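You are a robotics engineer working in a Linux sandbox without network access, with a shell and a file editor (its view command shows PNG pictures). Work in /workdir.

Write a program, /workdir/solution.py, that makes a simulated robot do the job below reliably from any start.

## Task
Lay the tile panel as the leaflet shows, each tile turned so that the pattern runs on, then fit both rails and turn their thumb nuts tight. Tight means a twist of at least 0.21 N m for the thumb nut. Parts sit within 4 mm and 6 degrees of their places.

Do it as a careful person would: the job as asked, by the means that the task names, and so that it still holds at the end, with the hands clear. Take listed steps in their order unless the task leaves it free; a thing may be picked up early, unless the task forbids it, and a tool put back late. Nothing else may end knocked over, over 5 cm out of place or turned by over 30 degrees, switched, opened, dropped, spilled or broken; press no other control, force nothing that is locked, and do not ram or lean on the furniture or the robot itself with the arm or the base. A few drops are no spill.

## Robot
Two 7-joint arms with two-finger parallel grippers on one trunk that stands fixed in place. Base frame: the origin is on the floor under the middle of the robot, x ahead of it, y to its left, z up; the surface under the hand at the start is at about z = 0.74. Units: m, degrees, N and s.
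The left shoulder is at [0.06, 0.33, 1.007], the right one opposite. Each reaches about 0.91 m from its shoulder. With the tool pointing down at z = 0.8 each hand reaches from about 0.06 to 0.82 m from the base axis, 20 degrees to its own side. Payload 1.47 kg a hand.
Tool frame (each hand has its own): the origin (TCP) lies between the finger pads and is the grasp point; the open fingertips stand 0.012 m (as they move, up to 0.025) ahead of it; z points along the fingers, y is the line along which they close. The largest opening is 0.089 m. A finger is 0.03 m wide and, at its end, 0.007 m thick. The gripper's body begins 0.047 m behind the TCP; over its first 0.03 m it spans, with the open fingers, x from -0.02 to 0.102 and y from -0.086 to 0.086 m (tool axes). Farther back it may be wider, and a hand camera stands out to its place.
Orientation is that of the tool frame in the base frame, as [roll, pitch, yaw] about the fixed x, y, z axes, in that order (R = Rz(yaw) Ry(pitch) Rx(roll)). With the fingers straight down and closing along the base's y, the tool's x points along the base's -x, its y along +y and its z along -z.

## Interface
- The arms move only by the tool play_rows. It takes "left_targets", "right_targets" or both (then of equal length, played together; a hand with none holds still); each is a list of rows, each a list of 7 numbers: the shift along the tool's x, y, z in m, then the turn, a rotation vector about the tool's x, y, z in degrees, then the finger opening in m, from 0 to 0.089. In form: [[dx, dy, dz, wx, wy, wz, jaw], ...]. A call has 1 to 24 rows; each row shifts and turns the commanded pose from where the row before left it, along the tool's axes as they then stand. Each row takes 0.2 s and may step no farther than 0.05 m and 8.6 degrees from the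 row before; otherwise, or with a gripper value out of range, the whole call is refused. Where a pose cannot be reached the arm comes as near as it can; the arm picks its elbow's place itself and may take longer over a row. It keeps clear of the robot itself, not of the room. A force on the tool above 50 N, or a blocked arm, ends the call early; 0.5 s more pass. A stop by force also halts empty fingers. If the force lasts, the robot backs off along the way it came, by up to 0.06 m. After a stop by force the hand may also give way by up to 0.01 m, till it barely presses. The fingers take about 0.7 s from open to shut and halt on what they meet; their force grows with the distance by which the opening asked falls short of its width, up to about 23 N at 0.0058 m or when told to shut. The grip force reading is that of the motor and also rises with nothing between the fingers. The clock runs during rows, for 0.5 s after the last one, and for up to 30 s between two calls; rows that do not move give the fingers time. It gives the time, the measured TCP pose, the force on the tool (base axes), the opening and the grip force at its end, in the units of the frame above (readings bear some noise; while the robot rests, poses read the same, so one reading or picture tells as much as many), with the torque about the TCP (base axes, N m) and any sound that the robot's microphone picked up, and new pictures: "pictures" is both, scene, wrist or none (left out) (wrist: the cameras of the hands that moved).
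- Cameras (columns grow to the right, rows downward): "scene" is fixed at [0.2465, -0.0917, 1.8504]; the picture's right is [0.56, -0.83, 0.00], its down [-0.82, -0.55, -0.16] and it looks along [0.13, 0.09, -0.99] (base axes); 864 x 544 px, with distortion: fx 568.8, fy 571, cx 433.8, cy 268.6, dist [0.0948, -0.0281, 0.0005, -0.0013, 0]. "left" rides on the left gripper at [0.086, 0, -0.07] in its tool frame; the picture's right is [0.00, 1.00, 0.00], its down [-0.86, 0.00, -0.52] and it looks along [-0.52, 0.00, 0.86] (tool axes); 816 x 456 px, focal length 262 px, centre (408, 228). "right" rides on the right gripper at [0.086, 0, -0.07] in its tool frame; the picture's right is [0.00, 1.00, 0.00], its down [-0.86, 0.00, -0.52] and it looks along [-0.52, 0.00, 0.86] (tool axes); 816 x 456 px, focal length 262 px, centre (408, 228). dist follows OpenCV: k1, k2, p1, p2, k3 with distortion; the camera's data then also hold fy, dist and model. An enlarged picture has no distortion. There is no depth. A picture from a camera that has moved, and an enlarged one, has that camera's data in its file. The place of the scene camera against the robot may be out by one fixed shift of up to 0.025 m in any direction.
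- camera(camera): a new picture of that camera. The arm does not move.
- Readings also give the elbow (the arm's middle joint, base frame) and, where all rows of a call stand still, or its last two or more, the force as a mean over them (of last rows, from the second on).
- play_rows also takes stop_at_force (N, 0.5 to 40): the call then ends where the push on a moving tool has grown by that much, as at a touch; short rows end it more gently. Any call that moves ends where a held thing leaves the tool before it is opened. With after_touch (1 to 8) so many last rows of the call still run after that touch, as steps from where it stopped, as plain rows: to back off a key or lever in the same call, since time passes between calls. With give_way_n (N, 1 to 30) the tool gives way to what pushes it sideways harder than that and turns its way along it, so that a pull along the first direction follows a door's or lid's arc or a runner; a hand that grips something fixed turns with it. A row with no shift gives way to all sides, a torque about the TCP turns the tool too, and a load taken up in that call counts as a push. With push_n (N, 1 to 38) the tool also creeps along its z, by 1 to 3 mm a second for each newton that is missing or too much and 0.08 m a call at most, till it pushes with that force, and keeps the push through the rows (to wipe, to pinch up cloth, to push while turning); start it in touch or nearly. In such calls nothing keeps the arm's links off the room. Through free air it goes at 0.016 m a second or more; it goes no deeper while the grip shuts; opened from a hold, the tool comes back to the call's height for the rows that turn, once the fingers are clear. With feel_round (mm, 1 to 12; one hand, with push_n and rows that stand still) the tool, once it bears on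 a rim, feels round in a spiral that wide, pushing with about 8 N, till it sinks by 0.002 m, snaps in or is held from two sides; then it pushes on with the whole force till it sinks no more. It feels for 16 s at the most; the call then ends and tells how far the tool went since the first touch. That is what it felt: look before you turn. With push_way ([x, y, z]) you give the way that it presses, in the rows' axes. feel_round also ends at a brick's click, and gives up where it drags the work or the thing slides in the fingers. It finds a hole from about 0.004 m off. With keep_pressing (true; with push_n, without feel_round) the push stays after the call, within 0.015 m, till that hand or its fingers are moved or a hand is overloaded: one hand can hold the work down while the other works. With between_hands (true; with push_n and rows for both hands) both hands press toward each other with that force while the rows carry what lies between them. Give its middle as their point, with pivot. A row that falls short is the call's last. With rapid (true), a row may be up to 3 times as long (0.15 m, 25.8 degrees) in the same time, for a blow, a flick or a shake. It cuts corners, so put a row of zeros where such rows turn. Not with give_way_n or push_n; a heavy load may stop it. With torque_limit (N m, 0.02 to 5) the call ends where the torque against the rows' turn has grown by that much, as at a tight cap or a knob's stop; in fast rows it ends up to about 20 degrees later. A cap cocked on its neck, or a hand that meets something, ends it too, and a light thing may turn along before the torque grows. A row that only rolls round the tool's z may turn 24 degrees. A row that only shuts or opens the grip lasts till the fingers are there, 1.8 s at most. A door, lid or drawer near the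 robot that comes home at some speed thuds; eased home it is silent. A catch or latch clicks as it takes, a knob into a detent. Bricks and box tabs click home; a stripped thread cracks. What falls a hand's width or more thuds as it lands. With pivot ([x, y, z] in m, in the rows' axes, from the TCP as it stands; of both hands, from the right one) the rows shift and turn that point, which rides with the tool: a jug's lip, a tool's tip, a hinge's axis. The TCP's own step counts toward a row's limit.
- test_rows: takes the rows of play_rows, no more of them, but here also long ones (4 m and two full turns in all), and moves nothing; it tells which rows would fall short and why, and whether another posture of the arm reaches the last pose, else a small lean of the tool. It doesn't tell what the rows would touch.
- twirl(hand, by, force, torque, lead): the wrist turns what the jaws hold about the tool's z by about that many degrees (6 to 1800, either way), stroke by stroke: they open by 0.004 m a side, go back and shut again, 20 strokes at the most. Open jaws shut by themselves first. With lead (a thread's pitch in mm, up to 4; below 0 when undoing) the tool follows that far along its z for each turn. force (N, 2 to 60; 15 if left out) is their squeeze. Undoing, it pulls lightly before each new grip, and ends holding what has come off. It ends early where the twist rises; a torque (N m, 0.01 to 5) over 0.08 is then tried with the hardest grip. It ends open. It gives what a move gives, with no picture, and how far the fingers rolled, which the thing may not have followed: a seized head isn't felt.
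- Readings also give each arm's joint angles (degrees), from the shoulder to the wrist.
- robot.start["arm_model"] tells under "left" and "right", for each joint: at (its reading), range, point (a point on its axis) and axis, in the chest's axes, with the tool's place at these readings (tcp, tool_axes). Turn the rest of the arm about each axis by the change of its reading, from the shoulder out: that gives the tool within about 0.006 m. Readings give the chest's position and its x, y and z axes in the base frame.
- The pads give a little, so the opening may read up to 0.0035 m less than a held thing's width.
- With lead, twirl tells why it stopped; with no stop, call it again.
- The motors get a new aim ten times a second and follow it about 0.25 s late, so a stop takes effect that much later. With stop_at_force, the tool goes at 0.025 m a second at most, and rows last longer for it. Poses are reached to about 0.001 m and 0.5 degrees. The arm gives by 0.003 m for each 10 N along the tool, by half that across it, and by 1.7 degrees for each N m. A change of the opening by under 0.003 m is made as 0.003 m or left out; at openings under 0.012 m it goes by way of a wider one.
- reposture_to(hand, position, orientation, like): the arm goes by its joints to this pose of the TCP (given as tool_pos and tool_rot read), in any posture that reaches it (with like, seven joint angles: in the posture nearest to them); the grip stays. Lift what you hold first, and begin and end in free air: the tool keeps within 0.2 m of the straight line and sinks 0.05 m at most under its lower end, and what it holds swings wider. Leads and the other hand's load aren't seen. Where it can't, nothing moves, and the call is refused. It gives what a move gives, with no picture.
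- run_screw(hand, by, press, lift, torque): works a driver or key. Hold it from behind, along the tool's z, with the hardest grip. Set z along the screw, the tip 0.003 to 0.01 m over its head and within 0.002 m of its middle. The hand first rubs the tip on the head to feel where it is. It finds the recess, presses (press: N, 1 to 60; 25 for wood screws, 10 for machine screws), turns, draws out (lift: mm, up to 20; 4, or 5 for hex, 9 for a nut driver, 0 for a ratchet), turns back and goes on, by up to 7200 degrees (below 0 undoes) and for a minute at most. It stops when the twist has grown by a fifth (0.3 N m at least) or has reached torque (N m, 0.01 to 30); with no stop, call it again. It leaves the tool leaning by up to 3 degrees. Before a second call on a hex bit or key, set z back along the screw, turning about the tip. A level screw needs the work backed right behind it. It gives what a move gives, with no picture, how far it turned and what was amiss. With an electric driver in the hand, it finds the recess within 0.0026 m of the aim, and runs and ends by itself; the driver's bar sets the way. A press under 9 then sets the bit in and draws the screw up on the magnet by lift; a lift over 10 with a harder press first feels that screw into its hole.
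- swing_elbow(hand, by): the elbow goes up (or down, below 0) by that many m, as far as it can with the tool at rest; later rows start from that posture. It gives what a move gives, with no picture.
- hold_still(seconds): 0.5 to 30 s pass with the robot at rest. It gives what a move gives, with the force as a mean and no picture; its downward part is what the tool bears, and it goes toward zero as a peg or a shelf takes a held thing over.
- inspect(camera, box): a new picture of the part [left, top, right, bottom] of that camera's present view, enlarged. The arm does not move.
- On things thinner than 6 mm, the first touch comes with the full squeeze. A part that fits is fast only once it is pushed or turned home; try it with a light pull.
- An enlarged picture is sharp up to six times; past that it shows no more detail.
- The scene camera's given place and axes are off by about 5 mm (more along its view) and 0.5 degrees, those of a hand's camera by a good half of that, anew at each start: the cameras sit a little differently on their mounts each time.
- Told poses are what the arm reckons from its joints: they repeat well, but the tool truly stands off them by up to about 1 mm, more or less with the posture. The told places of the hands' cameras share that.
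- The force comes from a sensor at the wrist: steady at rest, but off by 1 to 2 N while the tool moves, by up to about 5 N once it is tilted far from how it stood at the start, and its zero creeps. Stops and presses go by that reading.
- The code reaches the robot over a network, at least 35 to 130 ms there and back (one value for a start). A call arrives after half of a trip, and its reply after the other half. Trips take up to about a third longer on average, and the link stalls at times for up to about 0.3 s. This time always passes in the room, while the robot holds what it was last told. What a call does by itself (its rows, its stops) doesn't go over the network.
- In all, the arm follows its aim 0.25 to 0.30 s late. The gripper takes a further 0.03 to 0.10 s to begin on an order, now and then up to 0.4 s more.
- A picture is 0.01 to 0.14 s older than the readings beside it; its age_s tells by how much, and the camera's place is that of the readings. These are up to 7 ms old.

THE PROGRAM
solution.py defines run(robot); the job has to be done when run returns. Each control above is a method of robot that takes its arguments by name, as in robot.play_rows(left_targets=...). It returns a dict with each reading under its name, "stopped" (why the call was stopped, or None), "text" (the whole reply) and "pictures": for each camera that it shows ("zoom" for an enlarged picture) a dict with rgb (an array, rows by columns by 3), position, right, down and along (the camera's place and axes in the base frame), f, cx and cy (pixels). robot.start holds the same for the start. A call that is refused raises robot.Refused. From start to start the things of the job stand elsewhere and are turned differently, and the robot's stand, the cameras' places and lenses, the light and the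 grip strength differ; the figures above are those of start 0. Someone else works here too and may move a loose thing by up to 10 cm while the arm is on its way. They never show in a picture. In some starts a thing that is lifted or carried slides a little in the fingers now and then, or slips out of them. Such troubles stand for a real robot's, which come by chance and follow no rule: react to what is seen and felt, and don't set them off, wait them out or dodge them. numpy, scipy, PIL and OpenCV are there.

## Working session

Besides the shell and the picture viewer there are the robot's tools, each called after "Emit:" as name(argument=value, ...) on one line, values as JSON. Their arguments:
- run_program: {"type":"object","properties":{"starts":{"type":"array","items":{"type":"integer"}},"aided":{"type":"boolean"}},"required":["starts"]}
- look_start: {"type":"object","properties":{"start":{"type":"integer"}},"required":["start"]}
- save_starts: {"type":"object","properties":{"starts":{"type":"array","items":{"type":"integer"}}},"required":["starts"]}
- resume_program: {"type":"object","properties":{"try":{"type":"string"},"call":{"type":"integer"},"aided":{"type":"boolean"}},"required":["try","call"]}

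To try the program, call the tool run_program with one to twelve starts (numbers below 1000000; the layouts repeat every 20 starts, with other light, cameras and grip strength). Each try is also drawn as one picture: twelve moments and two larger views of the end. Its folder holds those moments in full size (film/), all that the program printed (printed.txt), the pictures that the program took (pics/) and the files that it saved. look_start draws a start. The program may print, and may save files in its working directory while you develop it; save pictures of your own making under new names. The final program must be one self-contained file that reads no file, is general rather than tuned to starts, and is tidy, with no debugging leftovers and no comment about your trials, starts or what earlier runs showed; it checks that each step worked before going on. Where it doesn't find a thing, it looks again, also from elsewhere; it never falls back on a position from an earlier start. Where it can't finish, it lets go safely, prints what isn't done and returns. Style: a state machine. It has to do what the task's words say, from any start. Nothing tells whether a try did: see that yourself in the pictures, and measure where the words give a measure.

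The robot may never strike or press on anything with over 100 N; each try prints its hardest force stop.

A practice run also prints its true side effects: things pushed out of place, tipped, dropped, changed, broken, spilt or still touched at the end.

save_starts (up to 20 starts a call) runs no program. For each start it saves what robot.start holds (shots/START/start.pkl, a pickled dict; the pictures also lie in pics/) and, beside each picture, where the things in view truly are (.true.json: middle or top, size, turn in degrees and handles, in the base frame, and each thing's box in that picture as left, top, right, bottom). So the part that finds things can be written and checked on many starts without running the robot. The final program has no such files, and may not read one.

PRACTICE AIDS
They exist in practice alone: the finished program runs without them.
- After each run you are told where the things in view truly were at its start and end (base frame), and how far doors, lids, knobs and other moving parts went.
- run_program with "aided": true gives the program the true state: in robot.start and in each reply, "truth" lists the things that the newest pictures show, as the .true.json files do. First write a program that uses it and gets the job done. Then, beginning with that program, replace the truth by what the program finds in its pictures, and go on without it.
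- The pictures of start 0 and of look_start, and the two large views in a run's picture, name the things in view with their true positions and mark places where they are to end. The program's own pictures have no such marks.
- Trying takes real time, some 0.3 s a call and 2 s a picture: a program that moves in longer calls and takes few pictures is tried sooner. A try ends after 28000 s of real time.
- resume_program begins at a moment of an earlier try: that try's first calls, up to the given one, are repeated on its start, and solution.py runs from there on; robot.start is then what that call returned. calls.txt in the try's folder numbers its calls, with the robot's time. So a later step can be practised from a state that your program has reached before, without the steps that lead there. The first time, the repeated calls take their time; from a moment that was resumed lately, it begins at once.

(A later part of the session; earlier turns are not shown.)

```bash
cd /workdir && cat src/p7_room.py src/p8_plan.py
```

```text
# ---------------------------------------------------------------- places and free room

@dataclass(eq=False)
class Part:
    """A loose part: a tile of some colour, a rail or a nut."""
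    kind: str
    pose: np.ndarray
    examined: bool = False            # a nut's pose is known only after a close look

    @property
    def fallen(self):
        return self.kind == "nut" and tilt_of(self.pose) > 20

    @property
    def leaning(self):
        return self.kind != "nut" and tilt_of(self.pose) > 4

    def perched(self, frame):
        """Whether this is a tile that stands higher than the board alone would hold it."""
        top = corners_of(self.kind, self.pose)[:, 2].max()
        return self.kind in COLOURS and top > frame[2, 3] - PLATE_H + TILE_H + 8 * MM


@dataclass(eq=False)
class Place:
    """Where a part belongs, in the panel's frame, and where one was last seen there."""
    name: str
    kind: str
    pose: np.ndarray
    gaps: tuple = ()                  # the axes along which a tile can be laid short and pushed
    seen: np.ndarray = None
    done: bool = False
    tries: int = 0
    pushes: int = 0

    def holds_part(self, distance, turn):
        return (self.seen is not None and apart(self.pose, self.seen) < distance
                and abs(wrap(yaw_of(self.seen) - yaw_of(self.pose))) < turn)


SIZES = {**{c: (TILE, TILE, TILE_H) for c in COLOURS}, "rail": (RAIL_L, RAIL_W, RAIL_H),
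         "nut": (NUT_FLATS, NUT_FLATS, NUT_H)}


def panel_places():
    """The leaflet's steps in their order: the rows from far to near, the rails, the nuts."""
    places, at = [], FIELD - TILE / 2 - 0.3 * MM - (TILE + 0.35 * MM) * np.arange(4)
    for row, col in itertools.product(range(4), repeat=2):
        rim = np.array([row in (0, 3), col in (0, 3)])
        colour = COLOURS[2 - rim.sum()]
        x, y = np.sign([at[row], at[col]]) * (rim if colour == "blue" else 1)
        yaw = np.degrees(np.arctan2(y, x)) - (0 if colour == "blue" else 45)
        gaps = [axis for axis, (own, other) in enumerate([(row, col), (col, row)])
                if own < 3 or other == 3]
        places.append(Place(f"the {colour} tile in row {row + 1}, column {col + 1}", colour,
                            pose([at[row], at[col], TILE_H], rz(yaw)), tuple(gaps)))
    for kind, z in (("rail", RAIL_H), ("nut", RAIL_H + NUT_H)):
        places.append(Place(f"the right {kind}", kind, pose([0, -POST_LINE, z])))
        places.append(Place(f"the near {kind}", kind, pose([-POST_LINE, 0, z], rz(90))))
    return places


def block(T, low, high):
    """An obstacle: the box from low to high in the frame T."""
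    low, high = np.array(low, float), np.array(high, float)
    return inv(T @ pose((low + high) / 2)), np.abs(high - low) / 2


def corners_of(kind, T):
    x, y, z = SIZES[kind]
    return apply(T, grid([-x / 2, x / 2], [-y / 2, y / 2], [-z, 0]))


def part_block(kind, T):
    x, y, z = SIZES[kind]
    return block(T, (-x / 2, -y / 2, -z), (x / 2, y / 2, 0))


def fixed_blocks(frame, leaflet):
    """The table, the board, the frame with its cleats and posts, and the leaflet."""
    x, y = BOARD_HALF
    r, cleat = 3 * MM, PLATE + 11 * MM
    boxes = [((-2, -2, -1), (2, 2, -PLATE_H - BOARD_H)), ((-x, -y, -0.1), (x, y, -PLATE_H)),
             ((-PLATE, -PLATE, -0.1), (PLATE, PLATE, 0)),
             ((-PLATE, -PLATE, -0.1), (-FIELD, -FIELD, BAR_H))]
    pairs = [((FIELD, -PLATE, -0.1), (PLATE, PLATE, BAR_H)),
             ((-POST_LINE - r, -r, -0.1), (-POST_LINE + r, r, STUD_H)),
             ((-POST_LINE - r, PIN_AT - r, -0.1), (-POST_LINE + r, PIN_AT + r, PIN_H))]
    pairs += [((-cleat, k * 0.083, -0.1), (cleat, k * 0.121, -2 * MM)) for k in (-1, 1)]
    boxes += pairs + [[(b, a, z) for a, b, z in box] for box in pairs]
    blocks = [block(frame, *box) for box in boxes]
    if leaflet is not None:
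        w, h = LEAFLET_HALF
        blocks.append(block(leaflet @ pose(R=ry(-45)), (0, -w - 0.01, -0.16),
                            (h * np.sqrt(2) + 0.01, w + 0.01, 0.008)))
    return blocks


def hand_points(jaw):
    """Points on the fingers and on the gripper's body, in the tool's frame."""
    across, tip = np.linspace(-0.015, 0.015, 9), tip_reach(jaw)
    half = np.vstack([
        grid(across, jaw / 2 + np.array([0, 3.5, 7]) * MM, tip - np.array([0, 4]) * MM),
        grid(across, jaw / 2 + np.array([0, 0.5, 1]) * FINGER, tip - np.array([8, 13, 18]) * MM),
        grid(across[::2], jaw / 2 + np.array([0, 17]) * MM, tip - np.array([25, 32, 40]) * MM),
        grid([-0.02, 0, 0.02], [jaw / 2 + 0.025], [tip - 0.045]),
        grid([-0.02, 0.02], np.linspace(0, jaw / 2 + 0.042, 5), [-0.047, -0.077]),
        grid([0.06, 0.08, 0.102], [0, 0.025, 0.05], [-0.047, -0.077]),
        grid([-0.045, 0.045], [0, 0.025, 0.05], [-0.077, -0.12, -0.16, -0.2, -0.25])])
    return np.vstack([half, half * [1, -1, 1]])


def part_points(kind):
    x, y, z = SIZES[kind]
    if kind == "nut":
        return np.vstack(NUT_RIMS)
    return grid(np.linspace(-x / 2, x / 2, int(x / 0.008)), np.linspace(-y / 2, y / 2, 5), [-z, 0])


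def clearance(points, blocks):
    """The least distance from the points to the blocks; negative inside one."""
    frames, halves = (np.array(column) for column in zip(*blocks))
    out = np.abs(points @ frames[:, :3, :3].transpose(0, 2, 1) + frames[:, None, :3, 3])
    out -= halves[:, None]
    return np.min(np.linalg.norm(np.maximum(out, 0), axis=-1) + np.minimum(out.max(-1), 0))


def top_grip(kind, turn, depth, pitch=0):
    """The tool's pose in a part's frame, with the fingertips depth below its top face."""
    return backed(pose(-depth * UP, hand_axes(turn, pitch)), tip_reach(SIZES[kind][1]))


# ---------------------------------------------------------------- what is known, and what to take

GAP = 19 * MM                         # room for a finger beside a tile that is being laid
GRIPS = {"tile": (range(0, 360, 90), (12, 10, 7, 5.5)),       # turns, and depths in mm
         "rail": ((0, 180), (4.5,)),
         "nut": (range(0, 360, 30), (9, 7, 5.5))}


@dataclass(eq=False)
class Plan:
    """How a part is taken and where it goes: to its place, or else to a spot aside."""
    arm: Arm
    part: Part
    grip: np.ndarray                  # the tool's pose in the part's frame
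    opening: float
    goal: np.ndarray                  # the part's pose at the end of the carry
    cost: float
    place: Place = None
    gap: int = None
    way: list = None                  # the tool's poses during the carry

    @property
    def dragged(self):
        return self.opening == 0

    @property
    def take(self):
        return self.part.pose @ self.grip

    @property
    def put(self):
        return self.goal @ self.grip

    @property
    def hover(self):
        return raised(backed(self.take, 0.045), TABLE_Z + 0.085)


class Bench:
    """The parts and places as they were last seen."""

    def __init__(self):
        self.places, self.loose, self.leaflet = panel_places(), [], None
        self.mishaps = []             # tool poses at which a grip went wrong
        self.dismissed = []           # poses at which a close look showed no nut

    def placed(self, arm, kinds=SIZES):
        """The kind and pose of the parts that have been brought to their places."""
        return [(p.kind, arm.frame @ p.seen) for p in self.places
                if p.seen is not None and p.kind in kinds]

    def blocks(self, arm, without=None):
        things = [(p.kind, p.pose) for p in self.loose if p is not without] + self.placed(arm)
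        return fixed_blocks(arm.frame, self.leaflet) + [part_block(*thing) for thing in things]

    def in_the_way(self, arm):
        """The loose parts that reach into the frame, and tiles that lie on other things."""
        def reaches_in(part):
            x, y, z = apply(inv(arm.frame) @ part.pose, part_points(part.kind)).T
            return np.any((np.minimum(x, y) > -PLATE - 0.016) & (np.maximum(x, y) < FIELD + 5 * MM)
                          & (z > MM))

        return [p for p in self.loose if reaches_in(p) or p.perched(arm.frame)]

    def update(self, arm, pic, kinds, found):
        """Puts the parts found in a picture in the stead of those that it ought to show."""
        def in_view(part):
            return pic.shows(corners_of(part.kind, part.pose)[1::2]).all()

        def same(part, kind, T, distance, turn=180):
            p = pic.on_plane(pic.project(part.pose[:3, 3]), T[2, 3])
            return (part.kind == kind and np.linalg.norm(p - T[:3, 3]) < distance and abs(
                wrap(yaw_of(part.pose) - yaw_of(T), 360 if kind in COLOURS else 180)) <= turn)

        def gone(part):
            covered = any(p.perched(arm.frame) and apart(p.pose, part.pose) < 0.07
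                          and p.pose[2, 3] > part.pose[2, 3] for p in found)
            return (any(same(p, part.kind, part.pose, 0.025) for p in found)
                    or in_view(part) and apart(part.pose, pic.camera) < 0.3 and not covered)

        found = [p for p in found if not any(same(p, *q, 0.01, 15) for q in self.placed(arm))]
        found = [p for p in found
                 if in_view(p) or not any(same(p, q.kind, q.pose, 0.025) for q in self.loose)]
        self.loose = [q for q in self.loose if q.kind not in kinds or not gone(q)] + found

    def guesses(self, pic, kinds):
        return [(p.kind, p.pose) for p in self.loose
                if p.kind in kinds and pic.shows(p.pose[None, :3, 3]).all()]

    def see_tiles(self, arm, pic):
        """Notes the loose tiles; laid ones look like further tiles where the pattern runs on."""
        laid = self.placed(arm, COLOURS)
        blocks = [part_block(*tile) for tile in laid]

        def loose(colour, T):
            middle, sun = apply(T, [[0, 0, -TILE_H / 2], [-TILE / 2, -TILE / 2, 0]])
            sun = pic.on_plane(pic.project(sun), arm.frame[2, 3] + TILE_H)
            if colour == "orange" and self.places[5].done and apart(pose(sun), arm.frame) < 5 * MM:
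                return False
            return not laid or clearance(middle[None], blocks) > 4 * MM

        wanted = {p.kind for p in self.places[:16] if p.seen is None}
        tiles = find_tiles(pic, arm.frame, wanted, self.guesses(pic, wanted),
                           [corners_of(*tile) for tile in laid])
        self.update(arm, pic, COLOURS, [Part(*tile) for tile in tiles if loose(*tile)])

    def see_all(self, arm, pic, everywhere=False):
        """Notes all loose parts; with everywhere, nuts are also sought on top of other things."""
        self.see_tiles(arm, pic)
        bar, whole, corner = [FIELD, PLATE], [-PLATE, PLATE], [-PLATE, -FIELD]
        others = [apply(arm.frame, grid(x, y, [-PLATE_H, BAR_H]))
                  for x, y in ((bar, whole), (whole, bar), (corner, corner))]
        fitted = [T for _, T in self.placed(arm, ["rail"])]
        others += [corners_of("rail", T) for T in fitted]
        rails = find_rails(pic, arm.frame, [T for _, T in self.guesses(pic, ["rail"])],
                           fitted, others)
        self.update(arm, pic, ["rail"], [Part("rail", T) for T in rails])
        others += [corners_of(p.kind, p.pose) for p in self.loose if p.kind != "nut"]
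        if not self.places[17].done:
            others += [corners_of(*tile) for tile in self.placed(arm, COLOURS)]
        others = [] if everywhere else others
        others += [corners_of(*nut) for nut in self.placed(arm, ["nut"])]
        nuts = []
        for p in nut_candidates(pic, arm.frame[2, 3] - PLATE_H + NUT_H / 2, others):
            level = resting(pic, pose(p), arm.frame, NUT_H / 2)
            T = shifted(pose(p) if level is None else level, NUT_H / 2 * UP)
            if all(apart(T, U) > 0.012 for U in self.dismissed):
                nuts.append(Part("nut", T))
        self.update(arm, pic, ["nut"], nuts)

    def room_for(self, arm, part, grip):
        """The opening that leaves the hand most room at a grip, and that room."""
        width, blocks, T = SIZES[part.kind][1], self.blocks(arm, part), part.pose @ grip
        shut = clearance(apply(T, hand_points(width)), blocks)
        rooms = [(min(shut, side - MM, clearance(apply(T, hand_points(width + 2 * side)), blocks)),
                  side) for side in (8 * MM, 5.5 * MM, 3.5 * MM)]
        room, side = max(rooms, key=lambda r: (min(r[0], 3.5 * MM), r[1]))
        return width + 2 * side, room

    def top_grips(self, arm, part, pitches=(0, 12, -12, 24, -24)):
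        """Grips from above as (grip, opening, cost), each as deep as there is room for."""
        turns, depths = GRIPS["tile" if part.kind in COLOURS else part.kind]
        _, width, height = SIZES[part.kind]
        for turn, pitch in itertools.product(turns, pitches):
            options = []
            for depth in depths:
                grip = top_grip(part.kind, turn, depth * MM, pitch)
                if apply(grip, hand_points(width))[:, 2].min() < 2 * MM - height:
                    continue
                opening, room = self.room_for(arm, part, grip)
                cost = (depths[0] - depth + abs(pitch)) / 2 + max(0, 3 - room / MM) ** 2
                if room > -MM:
                    options.append((grip, opening, cost))
                if room > 3 * MM:
                    break
            if options:
                yield min(options, key=lambda option: option[-1])

    def strain(self, arm, T):
        """A cost for a tool pose that is far out, close to the trunk or has failed before."""
        out = np.linalg.norm(T[:2, 3] - arm.points[0][:2])
        nose = apply(T, [0.1, 0, -0.07])[0]
        failed = sum(apart(T, U) < 0.02 and turn_between(T, U) < 40 for U in self.mishaps)
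        return 10 * out + 100 * max(0, out - 0.62) + 100 * max(0, 0.22 - nose) + 5 * failed

    def low_way(self, arm, plan):
        """Tool poses from over a part's bed to over its goal, just clear of everything."""
        points = apply(inv(plan.grip), part_points(plan.part.kind))
        points = np.vstack([points, hand_points(SIZES[plan.part.kind][1])])
        blocks = self.blocks(arm, plan.part)
        least = TABLE_Z + (0.022 if plan.part.kind == "nut" else 0.044)
        way, heights = [plan.take] + path(plan.take, plan.put, arm.spin_to(plan.put), 0.024), []
        for T in way:
            T = shifted(T, (least - apply(T, points)[:, 2].min()) * UP)
            while clearance(apply(T, points), blocks) < 9 * MM and T[2, 3] < TABLE_Z + 0.3:
                T = shifted(T, 3 * MM * UP)
            heights.append(T[2, 3])
        rows = np.arange(len(way))
        fall = 0.012 * np.maximum(np.abs(rows[:, None] - rows) - 1, 0)
        return [pose([*T[:2, 3], z], T[:3, :3]) for T, z in zip(way, (heights - fall).max(1))]

    def plans_to_fit(self, arm, part, place):
        """Ways to take a part and bring it straight to its place."""
        pitches = (0, 12, -12, 24) if part.kind in COLOURS else (0,)
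        for grip, opening, cost in self.top_grips(arm, part, pitches):
            if part.kind in COLOURS:
                gap = int(abs((place.pose @ grip)[1, 1]) > 0.7)
                goals = [shifted(place.pose, -GAP * np.eye(3)[gap])] if gap in place.gaps else []
            else:
                gap, goals = None, [place.pose @ pose(R=rz(k)) for k in (0, 180)]
            for goal in goals:
                plan = Plan(arm, part, grip, opening, arm.frame @ goal, cost, place, gap)
                plan.cost += self.strain(arm, plan.take) + 1.5 * self.strain(arm, plan.put)
                yield plan

    def free_spot(self, arm, part, out=0.2):
        """A flat spot on the arm's side of the board with room for a part and the fingers."""
        near = apply(arm.frame, [-0.03, out * arm.sign, 0])
        half = np.array(SIZES[part.kind][:2]) / 2 if part.kind == "rail" else np.full(2, 0.03)
        spots = grid(np.arange(-0.12, 0.121, 0.02), np.arange(-0.38, 0.381, 0.02), [-PLATE_H])
        spots = apply(arm.frame, spots[np.all(np.abs(spots[:, :2]) + half + 0.01 < BOARD_HALF, 1)])
        patch = grid(*[np.linspace(-h, h, 1 + int(h / 0.008)) for h in half], [0])
        blocks = self.blocks(arm, part)[2:]
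        rooms = np.array([clearance(p + patch + 2 * MM * UP, blocks) for p in spots])
        costs = np.linalg.norm((spots - near)[:, :2], axis=1) - 30 * np.minimum(rooms, 0.03)
        if part.leaning or part.perched(arm.frame):     # it may hide what it rests on
            costs += 0.3 * (np.linalg.norm((spots - part.pose[:3, 3])[:, :2], axis=1) < 0.11)
        return spots[np.argmin(costs)]

    def plans_to_set_aside(self, arm, part):
        """Ways to put a part flat on the board, where it can be taken as it is needed."""
        spot = self.free_spot(arm, part) + SIZES[part.kind][2] * UP
        for grip, opening, cost in self.top_grips(arm, part):
            for yaw in (0, 180) if part.kind == "rail" else (0, 90, 180, 270):
                plan = Plan(arm, part, grip, opening, pose(spot, rz(yaw)), cost)
                plan.cost += self.strain(arm, plan.take) + self.strain(arm, plan.put)
                yield plan

    def side_grips(self, arm, part):
        """Grips on a fallen nut's flats as (way, back, grip, cost).

        The tool leans by back toward the nut's axis; way is 1 if its camera is on that side.
        """
        blocks, hand = self.blocks(arm, part), hand_points(NUT_FLATS + 0.01)
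        middle, axis = apply(part.pose, [0, 0, -NUT_DISC / 2]), part.pose[:3, 2]
        bearings = [np.degrees(np.arctan2(axis[1], axis[0]))]
        leans = [(1, back) for back in range(-10, 26, 5)]
        leans += [(-1, back) for back in range(-10, 56, 5)]
        for bearing, (way, back) in itertools.product(
                range(0, 360, 60) if tilt_of(part.pose) > 170 else bearings, leans):
            R = hand_axes(bearing + 90 * (1 - way), -way * back)
            if not arm.reaches(backed(pose(middle, R), 0.02)):
                continue
            for reach, shift in itertools.product((9, 7, 5, 3, 0.5), (0, 4, -4, 8, -8)):
                take = pose(middle + R @ [shift * MM, 0, reach * MM - tip_reach(NUT_FLATS)], R)
                if clearance(apply(take, hand), blocks) > 0.7 * MM:
                    yield way, back, inv(part.pose) @ take, (9 - reach) ** 2 / 5 + 0.4 * abs(shift)

    def plans_to_stand_up(self, arm, part):
        """Ways to take a fallen nut and put it down upright, or at least nearer to that."""
        spot, blocks = self.free_spot(arm, part, 0.28), self.blocks(arm, part)
        hand = hand_points(NUT_FLATS + 0.01)
        for way, back, grip, cost in self.side_grips(arm, part):
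            for over in range(55 if way > 0 else 25, -11, -5):
                left = tilt_of(part.pose) - back - over
                goal = pose(R=hand_axes(0, way * over)) @ inv(grip)
                points = apply(goal, part_points("nut"))
                goal = shifted(goal, -np.r_[points.mean(0)[:2], points[:, 2].min()])
                if left >= 0 and apply(goal @ grip, hand)[:, 2].min() > MM:
                    break
            cost += np.interp(left, [8, 22, 28, 108, 118, 180], [0, 7, 20, 40, 70, 90])
            for heading in (0, 90 * arm.sign, -90 * arm.sign):
                plan = Plan(arm, part, grip, NUT_FLATS + 0.012, pose(spot, rz(heading)) @ goal,
                            cost + (abs(back) + abs(over)) / 15)
                plan.cost += self.strain(arm, plan.take) + self.strain(arm, plan.put)
                if clearance(apply(plan.put, hand), blocks) > 0:
                    yield plan

    def grip_cost(self, arm, part, T):
        """The cost of the best grip on a part if it lay at T."""
        bench, moved = copy.copy(self), Part(part.kind, T)
        bench.loose = [moved if p is part else p for p in self.loose]
        grips = bench.side_grips(arm, moved) if part.fallen else bench.top_grips(arm, moved, (0,))
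        return min((grip[-1] for grip in grips), default=50)

    def plans_to_drag(self, arm, part):
        """Ways to slide a hemmed-in part, pressed from above, to where the fingers have room."""
        blocks, now = self.blocks(arm, part), self.grip_cost(arm, part, part.pose)
        points = apply(part.pose, part_points(part.kind)) + 1.5 * MM * UP
        least = min(0, clearance(points, blocks)) - 0.5 * MM
        top = np.append(points.mean(0)[:2], points[:, 2].max() + tip_reach(0))
        for length, bearing in grid([0.012, 0.024, 0.04], np.arange(0, 360, 30)) if now > 3 else ():
            shift = length * (arm.frame[:3, :3] @ rz(bearing))[:, 0]
            goal = shifted(part.pose, shift)
            here, there = (apply(inv(arm.frame), T[:3, 3]) for T in (part.pose, goal))
            if there[0] < min(here[0], -0.13) - MM or any(
                    clearance(points + share * shift, blocks) < least for share in (0.3, 0.6, 1)):
                continue
            cost = self.grip_cost(arm, part, goal)
            for heading in range(0, 360, 90) if cost < now - 3 else ():
                take = pose(top, hand_axes(yaw_of(part.pose) + heading))
                if clearance(apply(take, hand_points(0)), blocks) > -MM:
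                    yield Plan(arm, part, inv(part.pose) @ take, 0, goal,
                               30 + cost + 200 * length + self.strain(arm, take))


def best_plan(plans):
    """The cheapest plan that its arm can reach; an elbow folded nearly shut costs extra."""
    best = None
    for plan in sorted(plans, key=lambda plan: plan.cost):
        if best is not None and plan.cost >= best.cost:
            break
        postures = [plan.arm.posture(T) for T in (
            plan.take, raised(plan.hover, TRAVEL_Z), plan.put, raised(plan.put, TRAVEL_Z))]
        if all(q is not None for q in postures):
            plan.cost += max(0, np.degrees(max(q[3] for q in postures)) - 172)
            best = plan if best is None or plan.cost < best.cost else best
    return best
```

```bash
cd /workdir && sed -n 1,300p src/p9_job.py
```

```text
# ---------------------------------------------------------------- the state machine

class Job:
    """Each state is a method that does one step, checks it and returns the next state."""

    def __init__(self, robot):
        self.robot, self.bench = robot, Bench()
        self.arms = [Arm(robot, "left"), Arm(robot, "right")]
        self.arm, self.plan, self.held = self.arms[0], None, None
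        self.setbacks, self.searches, self.peeks, self.rounds = 0, 0, 0, 0

    def run(self):
        state = self.calibrate
        while state is not None:
            try:
                state = state()
            except Exception as trouble:
                print(f"Setback in {state.__name__}: {trouble}")
                self.setbacks += 1
                state = self.recover if state != self.finish and self.setbacks < 80 else None
        undone = [place.name for place in self.bench.places if not place.done]
        print("Not done: " + "; ".join(undone) if undone else "The panel is laid and fastened.")

    def use(self, arm):
        for other in self.arms:
            if other is not arm:
                other.park()
        self.arm = arm
        return arm

    def view(self, arm, target, headings, lean=16, distance=0.42, box=WIDE_BOX):
        """A picture of target from the first of the headings that the arm reaches, or None."""
        for share, heading in itertools.product((1, 0.85, 0.7), headings):
            T = view_pose(target, heading, lean, share * distance)
            if arm.reaches(T, raised(T, TRAVEL_Z)):
                self.use(arm).travel(T, JAW_OPEN)
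                return arm.picture(box)
        return None

    def look_at(self, arm, target, headings, distance, everywhere=False):
        pic = self.view(arm, target, headings, distance=distance)
        if pic is not None:
            self.bench.see_all(arm, pic, everywhere)

    def look_again(self, arm, T):
        """Looks at the surroundings of a pose after something has happened there."""
        x, y, _ = np.abs(apply(inv(arm.frame), T[:3, 3]))
        if max(x, y) > PLATE:
            self.look_at(arm, [*T[:2, 3], arm.frame[2, 3]], [90 * arm.sign, 0], 0.36)
        if y < PLATE + 0.1:
            self.inspect(arm)

    # ---- finding things

    def calibrate(self):
        """Each arm finds the frame, feels its height and fits its camera's seat to it."""
        for arm in self.arms:
            if arm.frame is not None:
                continue
            for x, y in ((0.48, 0.04), (0.4, 0.2), (0.56, -0.12), (0.4, -0.12), (0.56, 0.2)):
                pic = self.view(arm, [x, y * arm.sign + 0.02, TABLE_Z], [0])
                frame = None if pic is None else find_frame(pic)
                if frame is not None:
                    break
            else:
                print("The tile frame was not found.")
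                return self.finish
            arm.gain, pics = white_balance(pic, frame), [pic]
            for heading, x, y, distance in ((0, 0, 0.1, 0.3), (90, 0, 0.04, 0.3),
                                            (180, 0, 0.04, 0.3), (-90, 0, 0.04, 0.3),
                                            (-90, 0.03, -0.04, 0.2), (0, -0.06, 0.03, 0.2),
                                            (90, -0.03, 0.04, 0.2)):
                pics.append(self.view(arm, apply(frame, [x, y * arm.sign, 0]), [heading * arm.sign],
                                      12 if distance > 0.25 else 0, distance, [60, 0, 756, 389]))
            pics = [pic for pic in pics if pic is not None]
            above = pose(frame[:3, 3] + (tip_reach(0) + 0.03) * UP, hand_axes(0))
            arm.travel(above, 0)
            if not arm.feel(shifted(above, -0.05 * UP), step=2.5 * MM):
                raise Setback("the fingers did not meet the plate")
            frame[2, 3] = arm.tool[2, 3] - tip_reach(0)
            arm.move(above)
            frame, agree, seat = fit_pose(
                pics, lambda eye: FRAME_EDGES, frame, np.array([10, 7, 5, 3, 2, 1.2, 0.8]) * MM,
                lift=0.01 * MM, lean=0.02, mount=(5 * MM, 1.0))
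            if agree < 0.6:
                raise Setback("the views of the frame don't agree")
            arm.frame, arm.mount = pose(frame[:3, 3], rz(yaw_of(frame))), seat
            if self.bench.leaflet is None:
                pic = self.view(arm, apply(frame, [0.2, 0, 0]), [0], 45, 0.42, None)
                self.bench.leaflet = None if pic is None else find_leaflet(pic, arm.frame)
        return self.survey

    def survey(self):
        for arm in sorted(self.arms, key=lambda arm: arm is not self.arm):
            self.look_at(arm, apply(arm.frame, [0, 0.34 * arm.sign, 0]), [90 * arm.sign, 0], 0.42)
        return self.choose

    def search(self):
        """Looks from further places for a part that is missing or can't be taken."""
        spots = [(x, y * side) for y, x, side in grid((0.13, 0.38, 0.58), (-0.1, 0.13), (1, -1))]
        if self.searches >= 2 * len(spots):
            return self.finish
        x, y = spots[self.searches % len(spots)]
        arm = self.arms[int(y < 0)]
        headings = [0, 90 * arm.sign][::1 if self.searches < len(spots) else -1]
        self.searches += 1
        if self.searches == len(spots):
            self.bench.dismissed = []
        self.look_at(arm, apply(arm.frame, [x, y, 0]), headings, 0.33, self.bench.places[17].done)
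        return self.choose

    def inspect(self, arm):
        """Looks down on the frame and notes what lies in each place."""
        pic = self.view(arm, apply(arm.frame, [0, 0.01 * arm.sign, 0]), [0], 16, 0.3)
        if pic is None:
            raise Setback("the frame can't be seen from above")
        railed = any(p.kind == "rail" and p.tries for p in self.bench.places)
        edges = BAR_EDGES if railed else np.vstack([BAR_EDGES, PLATE_EDGES])
        frame, agree, _ = fit_pose([pic], lambda eye: edges, arm.frame,
                                   np.array([4, 2.5, 1.5, 1]) * MM, lift=0.3 * MM, lean=0.05)
        if agree < 0.5:
            frame = arm.frame
        hidden, tiles = [], [p for p in self.bench.places[:16] if p.tries]
        for place in [] if self.bench.places[17].done else tiles:
            T = place.pose if place.seen is None else place.seen
            T = frame @ pose([*T[:2, 3], TILE_H], rz(yaw_of(T)))
            T = fit_tile(pic, place.kind, T, level=True)
            before, place.seen = place.seen, None if T is None else inv(frame) @ T
            if not place.holds_part(0.024, 10):
                place.seen = None
                if place.done:
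                    hidden.append((place, before))
        self.bench.see_all(arm, pic)
        for place, before in hidden:
            if not any(p.kind == place.kind and apart(p.pose, frame @ before) < 0.04
                       and p.pose[2, 3] < frame[2, 3] + TILE_H + 6 * MM for p in self.bench.loose):
                place.seen = before
        for place in tiles:
            place.done = place.done and place.holds_part(3.3 * MM, 4.5)

    # ---- taking a part

    def next_place(self):
        return next((place for place in self.bench.places if not place.done), None)

    def plan_for(self, parts, place=None):
        """The best way to bring one of the parts to a place, or else to a spot aside."""
        bench, pairs = self.bench, list(itertools.product(self.arms, parts))
        fit = place and best_plan(plan for arm, part in pairs if not part.fallen
                                  for plan in bench.plans_to_fit(arm, part, place))
        if fit is not None and fit.cost < 40:
            return fit
        aside = best_plan(plan for arm, part in pairs for plan in (
            bench.plans_to_stand_up if part.fallen else bench.plans_to_set_aside)(arm, part))
        if aside is not None and aside.cost < 40:
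            return aside
        drag = best_plan(plan for arm, part in pairs for plan in bench.plans_to_drag(arm, part))
        return min(filter(None, (fit, aside, drag)), key=lambda plan: plan.cost, default=None)

    def choose(self):
        """Decides what comes next: clearing the way, then the first place that isn't done."""
        bench, place = self.bench, self.next_place()
        self.rounds += 1
        if place is None or place.tries > 8 or self.rounds > 80:
            return self.finish
        blocking = bench.in_the_way(self.arm)
        wanted = [p for p in bench.loose if p.kind == place.kind and place.seen is None]
        usable = len(blocking) == 1 and blocking[0] in wanted
        self.plan = self.plan_for(blocking, place if usable else None)
        if self.plan is None and blocking and self.peeks < 2:
            return self.peek
        if self.plan is None and place.seen is not None:
            return {"rail": self.press_rail, "nut": self.check_nut}.get(place.kind,
                                                                        self.adjust_tile)
        self.plan = self.plan or self.plan_for(wanted, place)
        if self.plan is None and self.searches >= 8:
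            self.plan = self.plan_for([p for p in bench.loose if p.leaning])
        if self.plan is None:
            return self.search
        unsure = self.plan.part.kind == "nut" and not self.plan.part.examined
        return self.examine_nut if unsure else self.approach

    def peek(self):
        """Takes a closer look at a part that is in the way and seems to offer no grip."""
        part = self.bench.in_the_way(self.arm)[0]
        arm = self.arms[int(part.pose[1, 3] < 0)]
        headings = [90 * arm.sign, 0, -90 * arm.sign][self.peeks:]
        self.peeks += 1
        self.look_at(arm, part.pose[:3, 3], headings, 0.24)
        return self.choose

    def examine_nut(self):
        """Looks at a nut from two sides to tell how it lies."""
        arm, part, pics = self.use(self.plan.arm), self.plan.part, []
        near = apply(part.pose, NUT_MIDDLE)
        for heading in np.array([0, 90, -90, 180, 45, -45]) * arm.sign:
            T = view_pose(near, heading, 0, 0.2, -16)
            if len(pics) < 2 and arm.reaches(T, raised(T, TRAVEL_Z)):
                arm.travel(T, JAW_OPEN)
                pics.append(arm.close_up(near, 0.035))
        fits = (find_nut(pics, near, red) for red in (BRASS_ANY, BRASS_LIT) if len(pics) == 2)
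        T = next((T for T in fits if T is not None), None)
        if T is None:
            self.bench.loose.remove(part)
            self.bench.dismissed.append(part.pose)
            raise Setback("no nut is where one seemed to be")
        part.pose, part.examined = T, True
        return self.choose

    def approach(self):
        """Hovers over the part and looks again, since it may have been moved."""
        plan = self.plan
        arm, part = self.use(plan.arm), plan.part
        arm.travel(plan.hover, plan.opening if part.kind != "rail" else 0.06)
        before = part.pose
        if part.kind in COLOURS:
            self.bench.see_tiles(arm, arm.close_up(before[:3, 3], 0.085))
            part = next((p for p in self.bench.loose if p is not part and p.kind == part.kind
                         and apart(p.pose, before) < 0.025), None)
            T = None if part is None else part.pose
        elif part.kind == "rail":
            pic = arm.close_up(apply(before, grid([-0.1, 0.1], [0], [0])), 0.02)
            T = fit_rail([pic, wood_view(pic)], before, lean=(2.0, 4.0))
        else:
            T = fit_nut(arm.close_up(before[:3, 3], 0.03), before, (3, 2, 1.5, 1.4),
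                        lift=0.5 * MM, lean=2.0)
        if T is None and plan.dragged:
            return self.drag
        if T is None:
            raise Setback("the part is no longer where it was")
        part.pose, plan.part = T, part
        if apart(T, before) < 0.012 and turn_between(T, before) < 12:
            if plan.dragged:
                return self.drag
            plan.opening, room = self.bench.room_for(arm, part, plan.grip)
            plan.way = self.bench.low_way(arm, plan)
            if room > -MM and arm.could_play([plan.take, *plan.way, plan.put]):
                return self.grasp
        self.bench.mishaps.append(plan.take)
        return self.choose

    def drag(self):
        """Slides the part along under the shut fingertips, then looks where it now lies."""
        plan, arm = self.plan, self.arm
        shift = (plan.goal - plan.part.pose)[:3, 3] * [1, 1, 0]
        arm.move(backed(plan.take, 0.012), jaw=0)
        arm.grip(0)
        if not arm.feel(backed(plan.take, -8 * MM), 3.0):
            raise Setback("the fingers did not meet the part")
        end = shifted(arm.aim, shift + 5 * MM * unit(shift))
        arm.play(path(arm.aim, end, step=4 * MM), push_n=3)
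        self.bench.mishaps.append(plan.take)
        plan.part.pose = plan.goal
        self.look_again(arm, plan.goal)
        return self.choose

    def grasp(self):
        plan, arm = self.plan, self.arm
        arm.move(backed(plan.take, 0.022), jaw=plan.opening)
        if arm.feel(plan.take) and np.linalg.norm((arm.tool - plan.take)[:3, 3]) > 2 * MM:
            raise Setback("a finger came down on something")
        arm.grip(0)
        if not arm.holds(SIZES[plan.part.kind][1]):
            raise Setback(f"the fingers shut at {arm.width / MM:.1f} mm")
        self.bench.loose.remove(plan.part)
        self.held = plan.part
        return self.carry

    def carry(self):
        """Carries the part to above its goal, no higher than it has to go."""
        plan, arm = self.plan, self.arm
        arm.move(plan.way[0], step=0.012)
        arm.play(plan.way[1:] + plan.way[-1:])
        arm.arrived()
        if not arm.holds(SIZES[plan.part.kind][1]):
            raise Setback("the part slipped out of the fingers")
        if plan.place is None:
            return self.set_aside
        return {"rail": self.fit_rail, "nut": self.start_nut}.get(plan.part.kind, self.lay_tile)

    def measure_grip(self):
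        """Sees how the part now sits in the fingers."""
        plan, arm = self.plan, self.arm
        T = arm.tool @ inv(plan.grip)
        if plan.part.kind == "rail":
            pic = arm.close_up(apply(T, grid([-0.1, 0.1], [0], [0])), 0.015)
            T = fit_rail([pic, wood_view(pic)], T, (4, 2.5, 1.5, 1, 0.6), lean=(0.3, 5.0))
        elif plan.part.kind == "nut":
            T = fit_nut(arm.close_up(T[:3, 3], 0.025), T, (3, 2, 1.2, 0.8), lift=2 * MM, lean=5.0)
        else:
            T = fit_tile(arm.close_up(T[:3, 3], 0.045), plan.part.kind, T)
        if T is None:
            raise Setback("the part doesn't sit in the fingers as it should")
        tipped = tilt_of(inv(T) @ arm.tool @ inv(plan.grip))
        plan.grip = inv(T) @ arm.tool
        if tipped > 10 or not arm.reaches(plan.put):
            raise Setback("the part has tipped in the fingers")
```

```bash
cd /workdir && sed -n 300,560p src/p9_job.py; cat tmp/lib.py tmp/h.py lg.sh sm.sh ev.sh
```

```text
    def let_go(self, side=3 * MM):
        arm = self.arm
        arm.grip(arm.width + 2 * side)
        self.held = None
        arm.move(shifted(backed(arm.aim, 0.015), 0.015 * UP), step=0.015)

    def succeed(self, place):
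        place.done, self.searches, self.peeks, self.rounds = True, 0, 0, 0
        self.bench.mishaps, self.bench.dismissed = [], []
        return self.choose

    def set_aside(self):
        plan, arm = self.plan, self.arm
        arm.move(shifted(plan.put, 0.012 * UP), step=0.02)
        arm.feel(shifted(plan.put, -3 * MM * UP))
        self.bench.loose.append(Part(plan.part.kind, plan.goal))
        self.let_go(6 * MM)
        self.bench.mishaps = []
        self.look_at(arm, plan.goal[:3, 3], [0, 90 * arm.sign], 0.3)
        self.look_again(arm, plan.part.pose)
        return self.choose

    # ---- tiles

    def lay_tile(self):
        """Sets the tile down a finger's room short of its place and pushes it home."""
        plan, arm, place = self.plan, self.arm, self.plan.place
        self.measure_grip()
        toward = arm.frame[:3, 1 - plan.gap]
        last = place is self.bench.places[15]
        put = shifted(plan.put, -0.6 * MM * toward) if last else plan.put
        height = (BAR_H + 1.5 * MM if last else 3 * MM) * UP
        aside = shifted(put, height - 4 * MM * toward)
        arm.move(pose([*aside[:2, 3], arm.aim[2, 3]], aside[:3, :3]),
                 shifted(aside, (TILE_H + 4 * MM) * UP - height), step=0.02)
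        if arm.feel(aside):
            raise Setback("the tile came down on something")
        for closer in (0, 3 * MM):
            if arm.feel(shifted(put, height + closer * toward), step=2 * MM):
                arm.move(shifted(arm.aim, -0.5 * MM * toward))
            arm.feel(shifted(arm.aim, -height - MM * UP), step=2.5 * MM)
            if arm.tool[2, 3] - put[2, 3] < 2.5 * MM:
                break
            arm.move(raised(arm.aim, put[2, 3] + height[2]))
        else:
            raise Setback("the tile does not reach the plate")
        place.tries, place.pushes = place.tries + 1, 0
        place.seen = inv(arm.frame) @ plan.goal
        self.let_go()
        self.push_tile(place, plan.gap)
        place.seen = place.pose
        return self.check_tile

    def push_tile(self, place, axis):
        """Pushes a tile along one of the panel's axes with the back of the shut fingers."""
        arm, reach = self.arm, TILE / 2 + FINGER
        along, across = np.eye(3)[axis], np.eye(3)[1 - axis]
        blocks, options = self.bench.blocks(arm), []
        for side, heading in itertools.product((0, -5, 5, -10, 10), (0, 180)):
            end = pose(place.pose[:3, 3] - reach * along + side * MM * across
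                       + (tip_reach(0) - 12.5 * MM) * UP, hand_axes(heading + 90 * (1 - axis)))
            corners = apply(place.seen, grid([-TILE / 2, TILE / 2], [-TILE / 2, TILE / 2], [0]))
            start = shifted(end, (corners[:, axis].min() - FINGER - 3.5 * MM - end[axis, 3]) * along)
            start, end = arm.frame @ start, arm.frame @ end
            if clearance(apply(start, hand_points(0)), blocks) > MM and arm.reaches(start, end):
                options.append((abs(side) + abs(arm.spin_to(start)) / 10, start, end))
        if not options:
            return
        _, start, end = min(options, key=lambda option: option[0])
        above = shifted(start, 0.03 * UP)
        if arm.aim[2, 3] > TRAVEL_Z:
            arm.travel(above, 0)
        else:
            arm.move(above, jaw=0, spin=arm.spin_to(above))
            arm.grip(0)
        arm.move(shifted(start, 0.016 * UP))
        if arm.feel(start):
            raise Setback("the fingers came down on something beside the tile")
        arm.feel(end, step=3 * MM)
        clear = shifted(arm.aim, -3 * MM * arm.frame[:3, axis])
        arm.move(clear, shifted(clear, 0.04 * UP))

    def check_tile(self):
        self.inspect(self.arm)
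        return self.choose

    def adjust_tile(self):
        """Accepts a tile that lies well; pushes one that lies short or askew."""
        place = self.next_place()
        corners = apply(place.seen, grid([-TILE / 2, TILE / 2], [-TILE / 2, TILE / 2], [0]))
        short = place.pose[:2, 3] - TILE / 2 - corners[:, :2].min(0)
        if short.max() < 1.3 * MM or place.pushes >= 3 and place.holds_part(3 * MM, 4):
            return self.succeed(place)
        place.pushes += 1
        if place.pushes > 5:
            self.bench.loose.append(Part(place.kind, self.arm.frame @ place.seen))
            place.seen = None
            return self.choose
        self.push_tile(place, int(np.argmax(short)))
        place.seen = place.pose
        return self.check_tile

    # ---- rails and nuts

    def lower_over_stud(self, tip, down):
        """Lowers the held part from the stud's tip, and feels round if it comes to bear on it."""
        arm, over = self.arm, shifted(tip, 4 * MM * UP)
        arm.move(pose([*over[:2, 3], arm.aim[2, 3]], over[:3, :3]), over)
        if arm.feel(down, 3.0, 2 * MM) and arm.tool[2, 3] > tip[2, 3] - 4 * MM:
            arm.play([arm.aim] * 2, push_n=3, feel_round=3)
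        if arm.tool[2, 3] > tip[2, 3] - 4 * MM:
            raise Setback("the part doesn't go over its stud")
        self.plan.place.tries += 1
        self.plan.place.seen, self.plan.place.pushes = inv(arm.frame) @ self.plan.goal, 0

    def press_on(self, T, headings):
        """Presses lightly with the shut fingers on a face that belongs at T; gives its height."""
        arm = self.arm
        tops = [T @ pose(tip_reach(0) * UP, hand_axes(heading)) for heading in headings]
        top = min((top for top in tops if arm.reaches(top)), key=lambda top: abs(arm.spin_to(top)))
        above = shifted(top, 0.025 * UP)
        if apart(arm.aim, above) > 0.11 or arm.aim[2, 3] > TRAVEL_Z:
            arm.travel(above, 0)
        else:
            arm.move(raised(arm.aim, above[2, 3]))
            arm.move(above, jaw=0, spin=arm.spin_to(above))
            arm.grip(0)
        arm.feel(shifted(top, -4 * MM * UP), 6.0)
        height = arm.tool[2, 3] - top[2, 3]
        arm.move(above)
        return height

    def fit_rail(self):
        """Brings the rail down over its posts as far as the fingers clear the tiles."""
        plan, arm = self.plan, self.arm
        self.measure_grip()
        lowest = apply(plan.put, hand_points(RAIL_W))[:, 2].min() - arm.frame[2, 3]
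        self.lower_over_stud(shifted(plan.put, STUD_H * UP),
                             shifted(plan.put, (TILE_H + 0.7 * MM - lowest) * UP))
        self.let_go()
        return self.press_rail

    def press_rail(self):
        """Presses the rail down on both sides of the stud and checks that it lies flat."""
        arm, place = self.arm, self.next_place()
        heights = [self.press_on(arm.frame @ place.pose @ pose([along, 0, 0]), (0, 180))
                   for along in (0.05, -0.05)]
        self.inspect(arm)
        if max(np.abs(heights)) < 1.5 * MM:
            place.seen = place.pose
            return self.succeed(place)
        place.pushes += 1
        if place.pushes < 2:
            return self.press_rail
        place.seen = None
        raise Setback("the rail does not lie flat on its posts")

    def start_nut(self):
        """Sets the nut on its stud and turns it down."""
        plan, arm = self.plan, self.arm
        self.measure_grip()
        if np.linalg.norm(inv(plan.grip)[:2, 3]) > 2.5 * MM or tilt_of(plan.put @ pose(R=FLIP)) > 5:
            raise Setback("the nut sits askew in the fingers")
        self.lower_over_stud(shifted(plan.put, (STUD_H - RAIL_H) * UP), plan.put)
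        self.held = None
        arm.twirl((arm.tool[2, 3] - plan.put[2, 3] + 1.5 * MM) / NUT_LEAD)
        return self.check_nut

    def nut_twist(self):
        """Grips the nut and leans on it a little at a time; gives the twist that it stood."""
        arm, free = self.arm, self.arm.twist
        arm.grip(0)
        twists = [free - arm.twist]
        while len(twists) < 30 and twists[-1] < NUT_AIM:
            arm.play([arm.aim @ pose(R=rz(0.6 if twists[-1] > 0.05 else 1.2))])
            twists.append(free - arm.twist)
        return max(twists)

    def check_nut(self):
        """Feels the nut's height and tries its twist; turns it on or takes it off if they fail."""
        arm, place = self.arm, self.next_place()
        seated = arm.frame @ place.pose
        height = self.press_on(seated, range(0, 360, 30))
        if height < -3 * MM:
            place.seen = None
            raise Setback("the nut is not on its stud")
        arm.grip(NUT_FLATS + 0.012)
        grip = seated[:3, 3] + (tip_reach(NUT_FLATS) + height - 9 * MM) * UP
        arm.feel(pose(grip, arm.aim[:3, :3]))
        if height < 1.3 * MM and self.nut_twist() >= NUT_TIGHT:
            self.let_go(6 * MM)
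            return self.succeed(place)
        place.pushes += 1
        if place.pushes < 3:
            arm.twirl((max(height, 0) + 1.5 * MM) / NUT_LEAD)
            return self.check_nut
        arm.twirl(-(STUD_H - RAIL_H - height) / NUT_LEAD)
        arm.grip(0)
        place.seen, self.held = None, Part("nut", seated)
        raise Setback("the nut does not run down its thread")

    # ---- setbacks and the end

    def put_down(self, arm, part):
        """Lowers the held part onto a free spot or, if the arm can't get there, where it is."""
        arm.rise(TABLE_Z + 0.1, 0.015)
        spot = self.bench.free_spot(arm, part)
        for heading in (0, 180) if part.kind == "rail" else (90 * arm.sign, 0):
            above = pose([*spot[:2], arm.aim[2, 3]], hand_axes(heading))
            way = path(arm.aim, above, arm.spin_to(above), 0.03) if arm.reaches(above) else []
            if way and above[2, 3] > TABLE_Z + 0.08 and arm.could_play(way):
                arm.play(way + way[-1:])
                break
        arm.feel(shifted(arm.aim, (TABLE_Z + 0.015 - arm.aim[2, 3]) * UP))

    def recover(self):
        """Puts down what the hand may hold, then looks again where the setback was."""
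        arm, held, where = self.arm, self.held, self.arm.tool
        arm.aim, self.held = arm.tool, None
        if self.plan is not None:
            self.bench.mishaps += [self.plan.take, self.plan.put]
        self.plan = None
        if held is not None and arm.jaw == 0:
            arm.grip(0)
            if arm.width > 8 * MM:
                self.put_down(arm, held)
        last = arm.tool
        if arm.jaw == 0 and arm.width > 5 * MM:
            arm.grip(min(JAW_OPEN, arm.width + 0.012))
        arm.play(path(arm.aim, backed(arm.aim, 0.02), step=0.01))
        arm.rise(TRAVEL_Z, 0.02)
        if self.setbacks >= 60:
            return self.finish
        if any(other.frame is None for other in self.arms):
            return self.calibrate
        for T in [last, where] if apart(last, where) > 0.05 else [last]:
            self.look_again(arm, T)
        return self.choose

    def finish(self):
        for arm in sorted(self.arms, key=lambda arm: arm is not self.arm):
            arm.park()
        return None


def run(robot):
    Job(robot).run()
import glob, pickle, time, sys, json
for _f in sorted(glob.glob('/workdir/src/p[1-7]*.py')): exec(compile(open(_f).read(),_f,'exec'))
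np.set_printoptions(precision=2, suppress=True, linewidth=170)
def load(run):
    S=pickle.load(open(glob.glob('/workdir/runs/%s*/shots.pkl'%run)[0],'rb'))
    return S,[Picture(s['pic'],pose(s['p'],s['R']),CAMERA_MOUNT.copy(),s['w']) for s in S]
def draw(pic,items,im=None):
    im=np.clip(pic.rgb,0,255).astype(np.uint8).copy() if im is None else im
    for T,E,col in items:
        for u in pic.project(apply(T,E[:,:3])): 
            if np.abs(u).max()<5000: cv2.circle(im,(int(u[0]*8),int(u[1]*8)),5,col,-1,cv2.LINE_AA,3)
    return im
def mosaic(ims,name='tmp/a.png',c=2,scale=1):
    ims=list(ims)
    while len(ims)%c: ims.append(ims[0]*0)
    m=np.vstack([np.hstack(ims[i:i+c]) for i in range(0,len(ims),c)])[...,::-1]
    cv2.imwrite(name,cv2.resize(m,None,fx=scale,fy=scale,interpolation=cv2.INTER_AREA))
RUNS=['009_start0','008_start1']+['009_start%d'%i for i in range(2,8)]
def calibrated(r,side):
    S,P=load(r)
    idx=[i for i,s in enumerate(S) if s['side']==side]
    p=P[idx[0]]; F=find_frame(p)
    gain=white_balance(p,F)
    F[2,3]=.764
    F,ag,seat=fit_pose([P[i] for i in idx if S[i]['tag'] in('find','calib')],lambda eye:FRAME_EDGES,F,np.array([10,7,5,3,2,1.2,.8,.6])*MM,lift=1e-5,lean=0.1,mount=(5*MM,1.0))
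    for i in idx: P[i].rgb=P[i].rgb*np.float32(gain); P[i].blurs={}; P[i].mount=seat
    return [S[i] for i in idx],[P[i] for i in idx],F,ag,seat
def run_pics(run):
    d=glob.glob('/workdir/runs/%s*'%run)[0]
    M=pickle.load(open(d+'/meta.pkl','rb'))
    files=[f for f in sorted(glob.glob(d+'/pics/*.png'),key=lambda f:int(f.split('/')[-1].split('_')[0])) if not f.split('/')[-1].startswith('000_')]
    assert abs(len(files)-len(M))<=1,(len(files),len(M))
    def get(n):
        i=[k for k,m in enumerate(M) if m['n']==n][0]; m=M[i]
        rgb=cv2.imread(files[i])[...,::-1]
        p=Picture(dict(rgb=rgb,f=m['f'],cx=m['c'][0],cy=m['c'][1]),m['tool'],m['mount'],m['jaw'],m['gain']); p.m=m; p.raw=rgb
        return p
    return M,get
exec(open('/workdir/tmp/st.py').read())
import sys, time
src=open('/workdir/tmp/lib.py').read(); exec(src[src.index('def draw'):])
#!/bin/sh
# compact log
grep -v -E "#[0-9]+ (grasp|carry|measure_grip|push_tile|check_tile|lay_tile|adjust_tile)|feel ok" /workdir/runs/$1/log.txt | cut -c1-${2:-170}
#!/bin/sh
# summary of a batch
for d in /workdir/runs/$1*; do echo "== $(basename $d) $(tail -1 $d/log.txt)"; grep -E "SOUND|stopped|aside|search|twist |Traceback|Error" $d/log.txt | grep -v -E "!!|it sank|rose to the torque|stand" | cut -c1-${2:-150} | head -${3:-14}; done
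#!/bin/sh
# events only
grep -E "DROP|!!|aside|drag |search|SOUND|FORCED|twist |Error" /workdir/runs/$1/log.txt | grep -v -E "forced drop|#[0-9]+ set_aside" | sed -e 's/; the commanded pose.*//' -e 's/ grip (.*cost/ c/' -e 's/Setback in //' | cut -c1-${2:-140}
```

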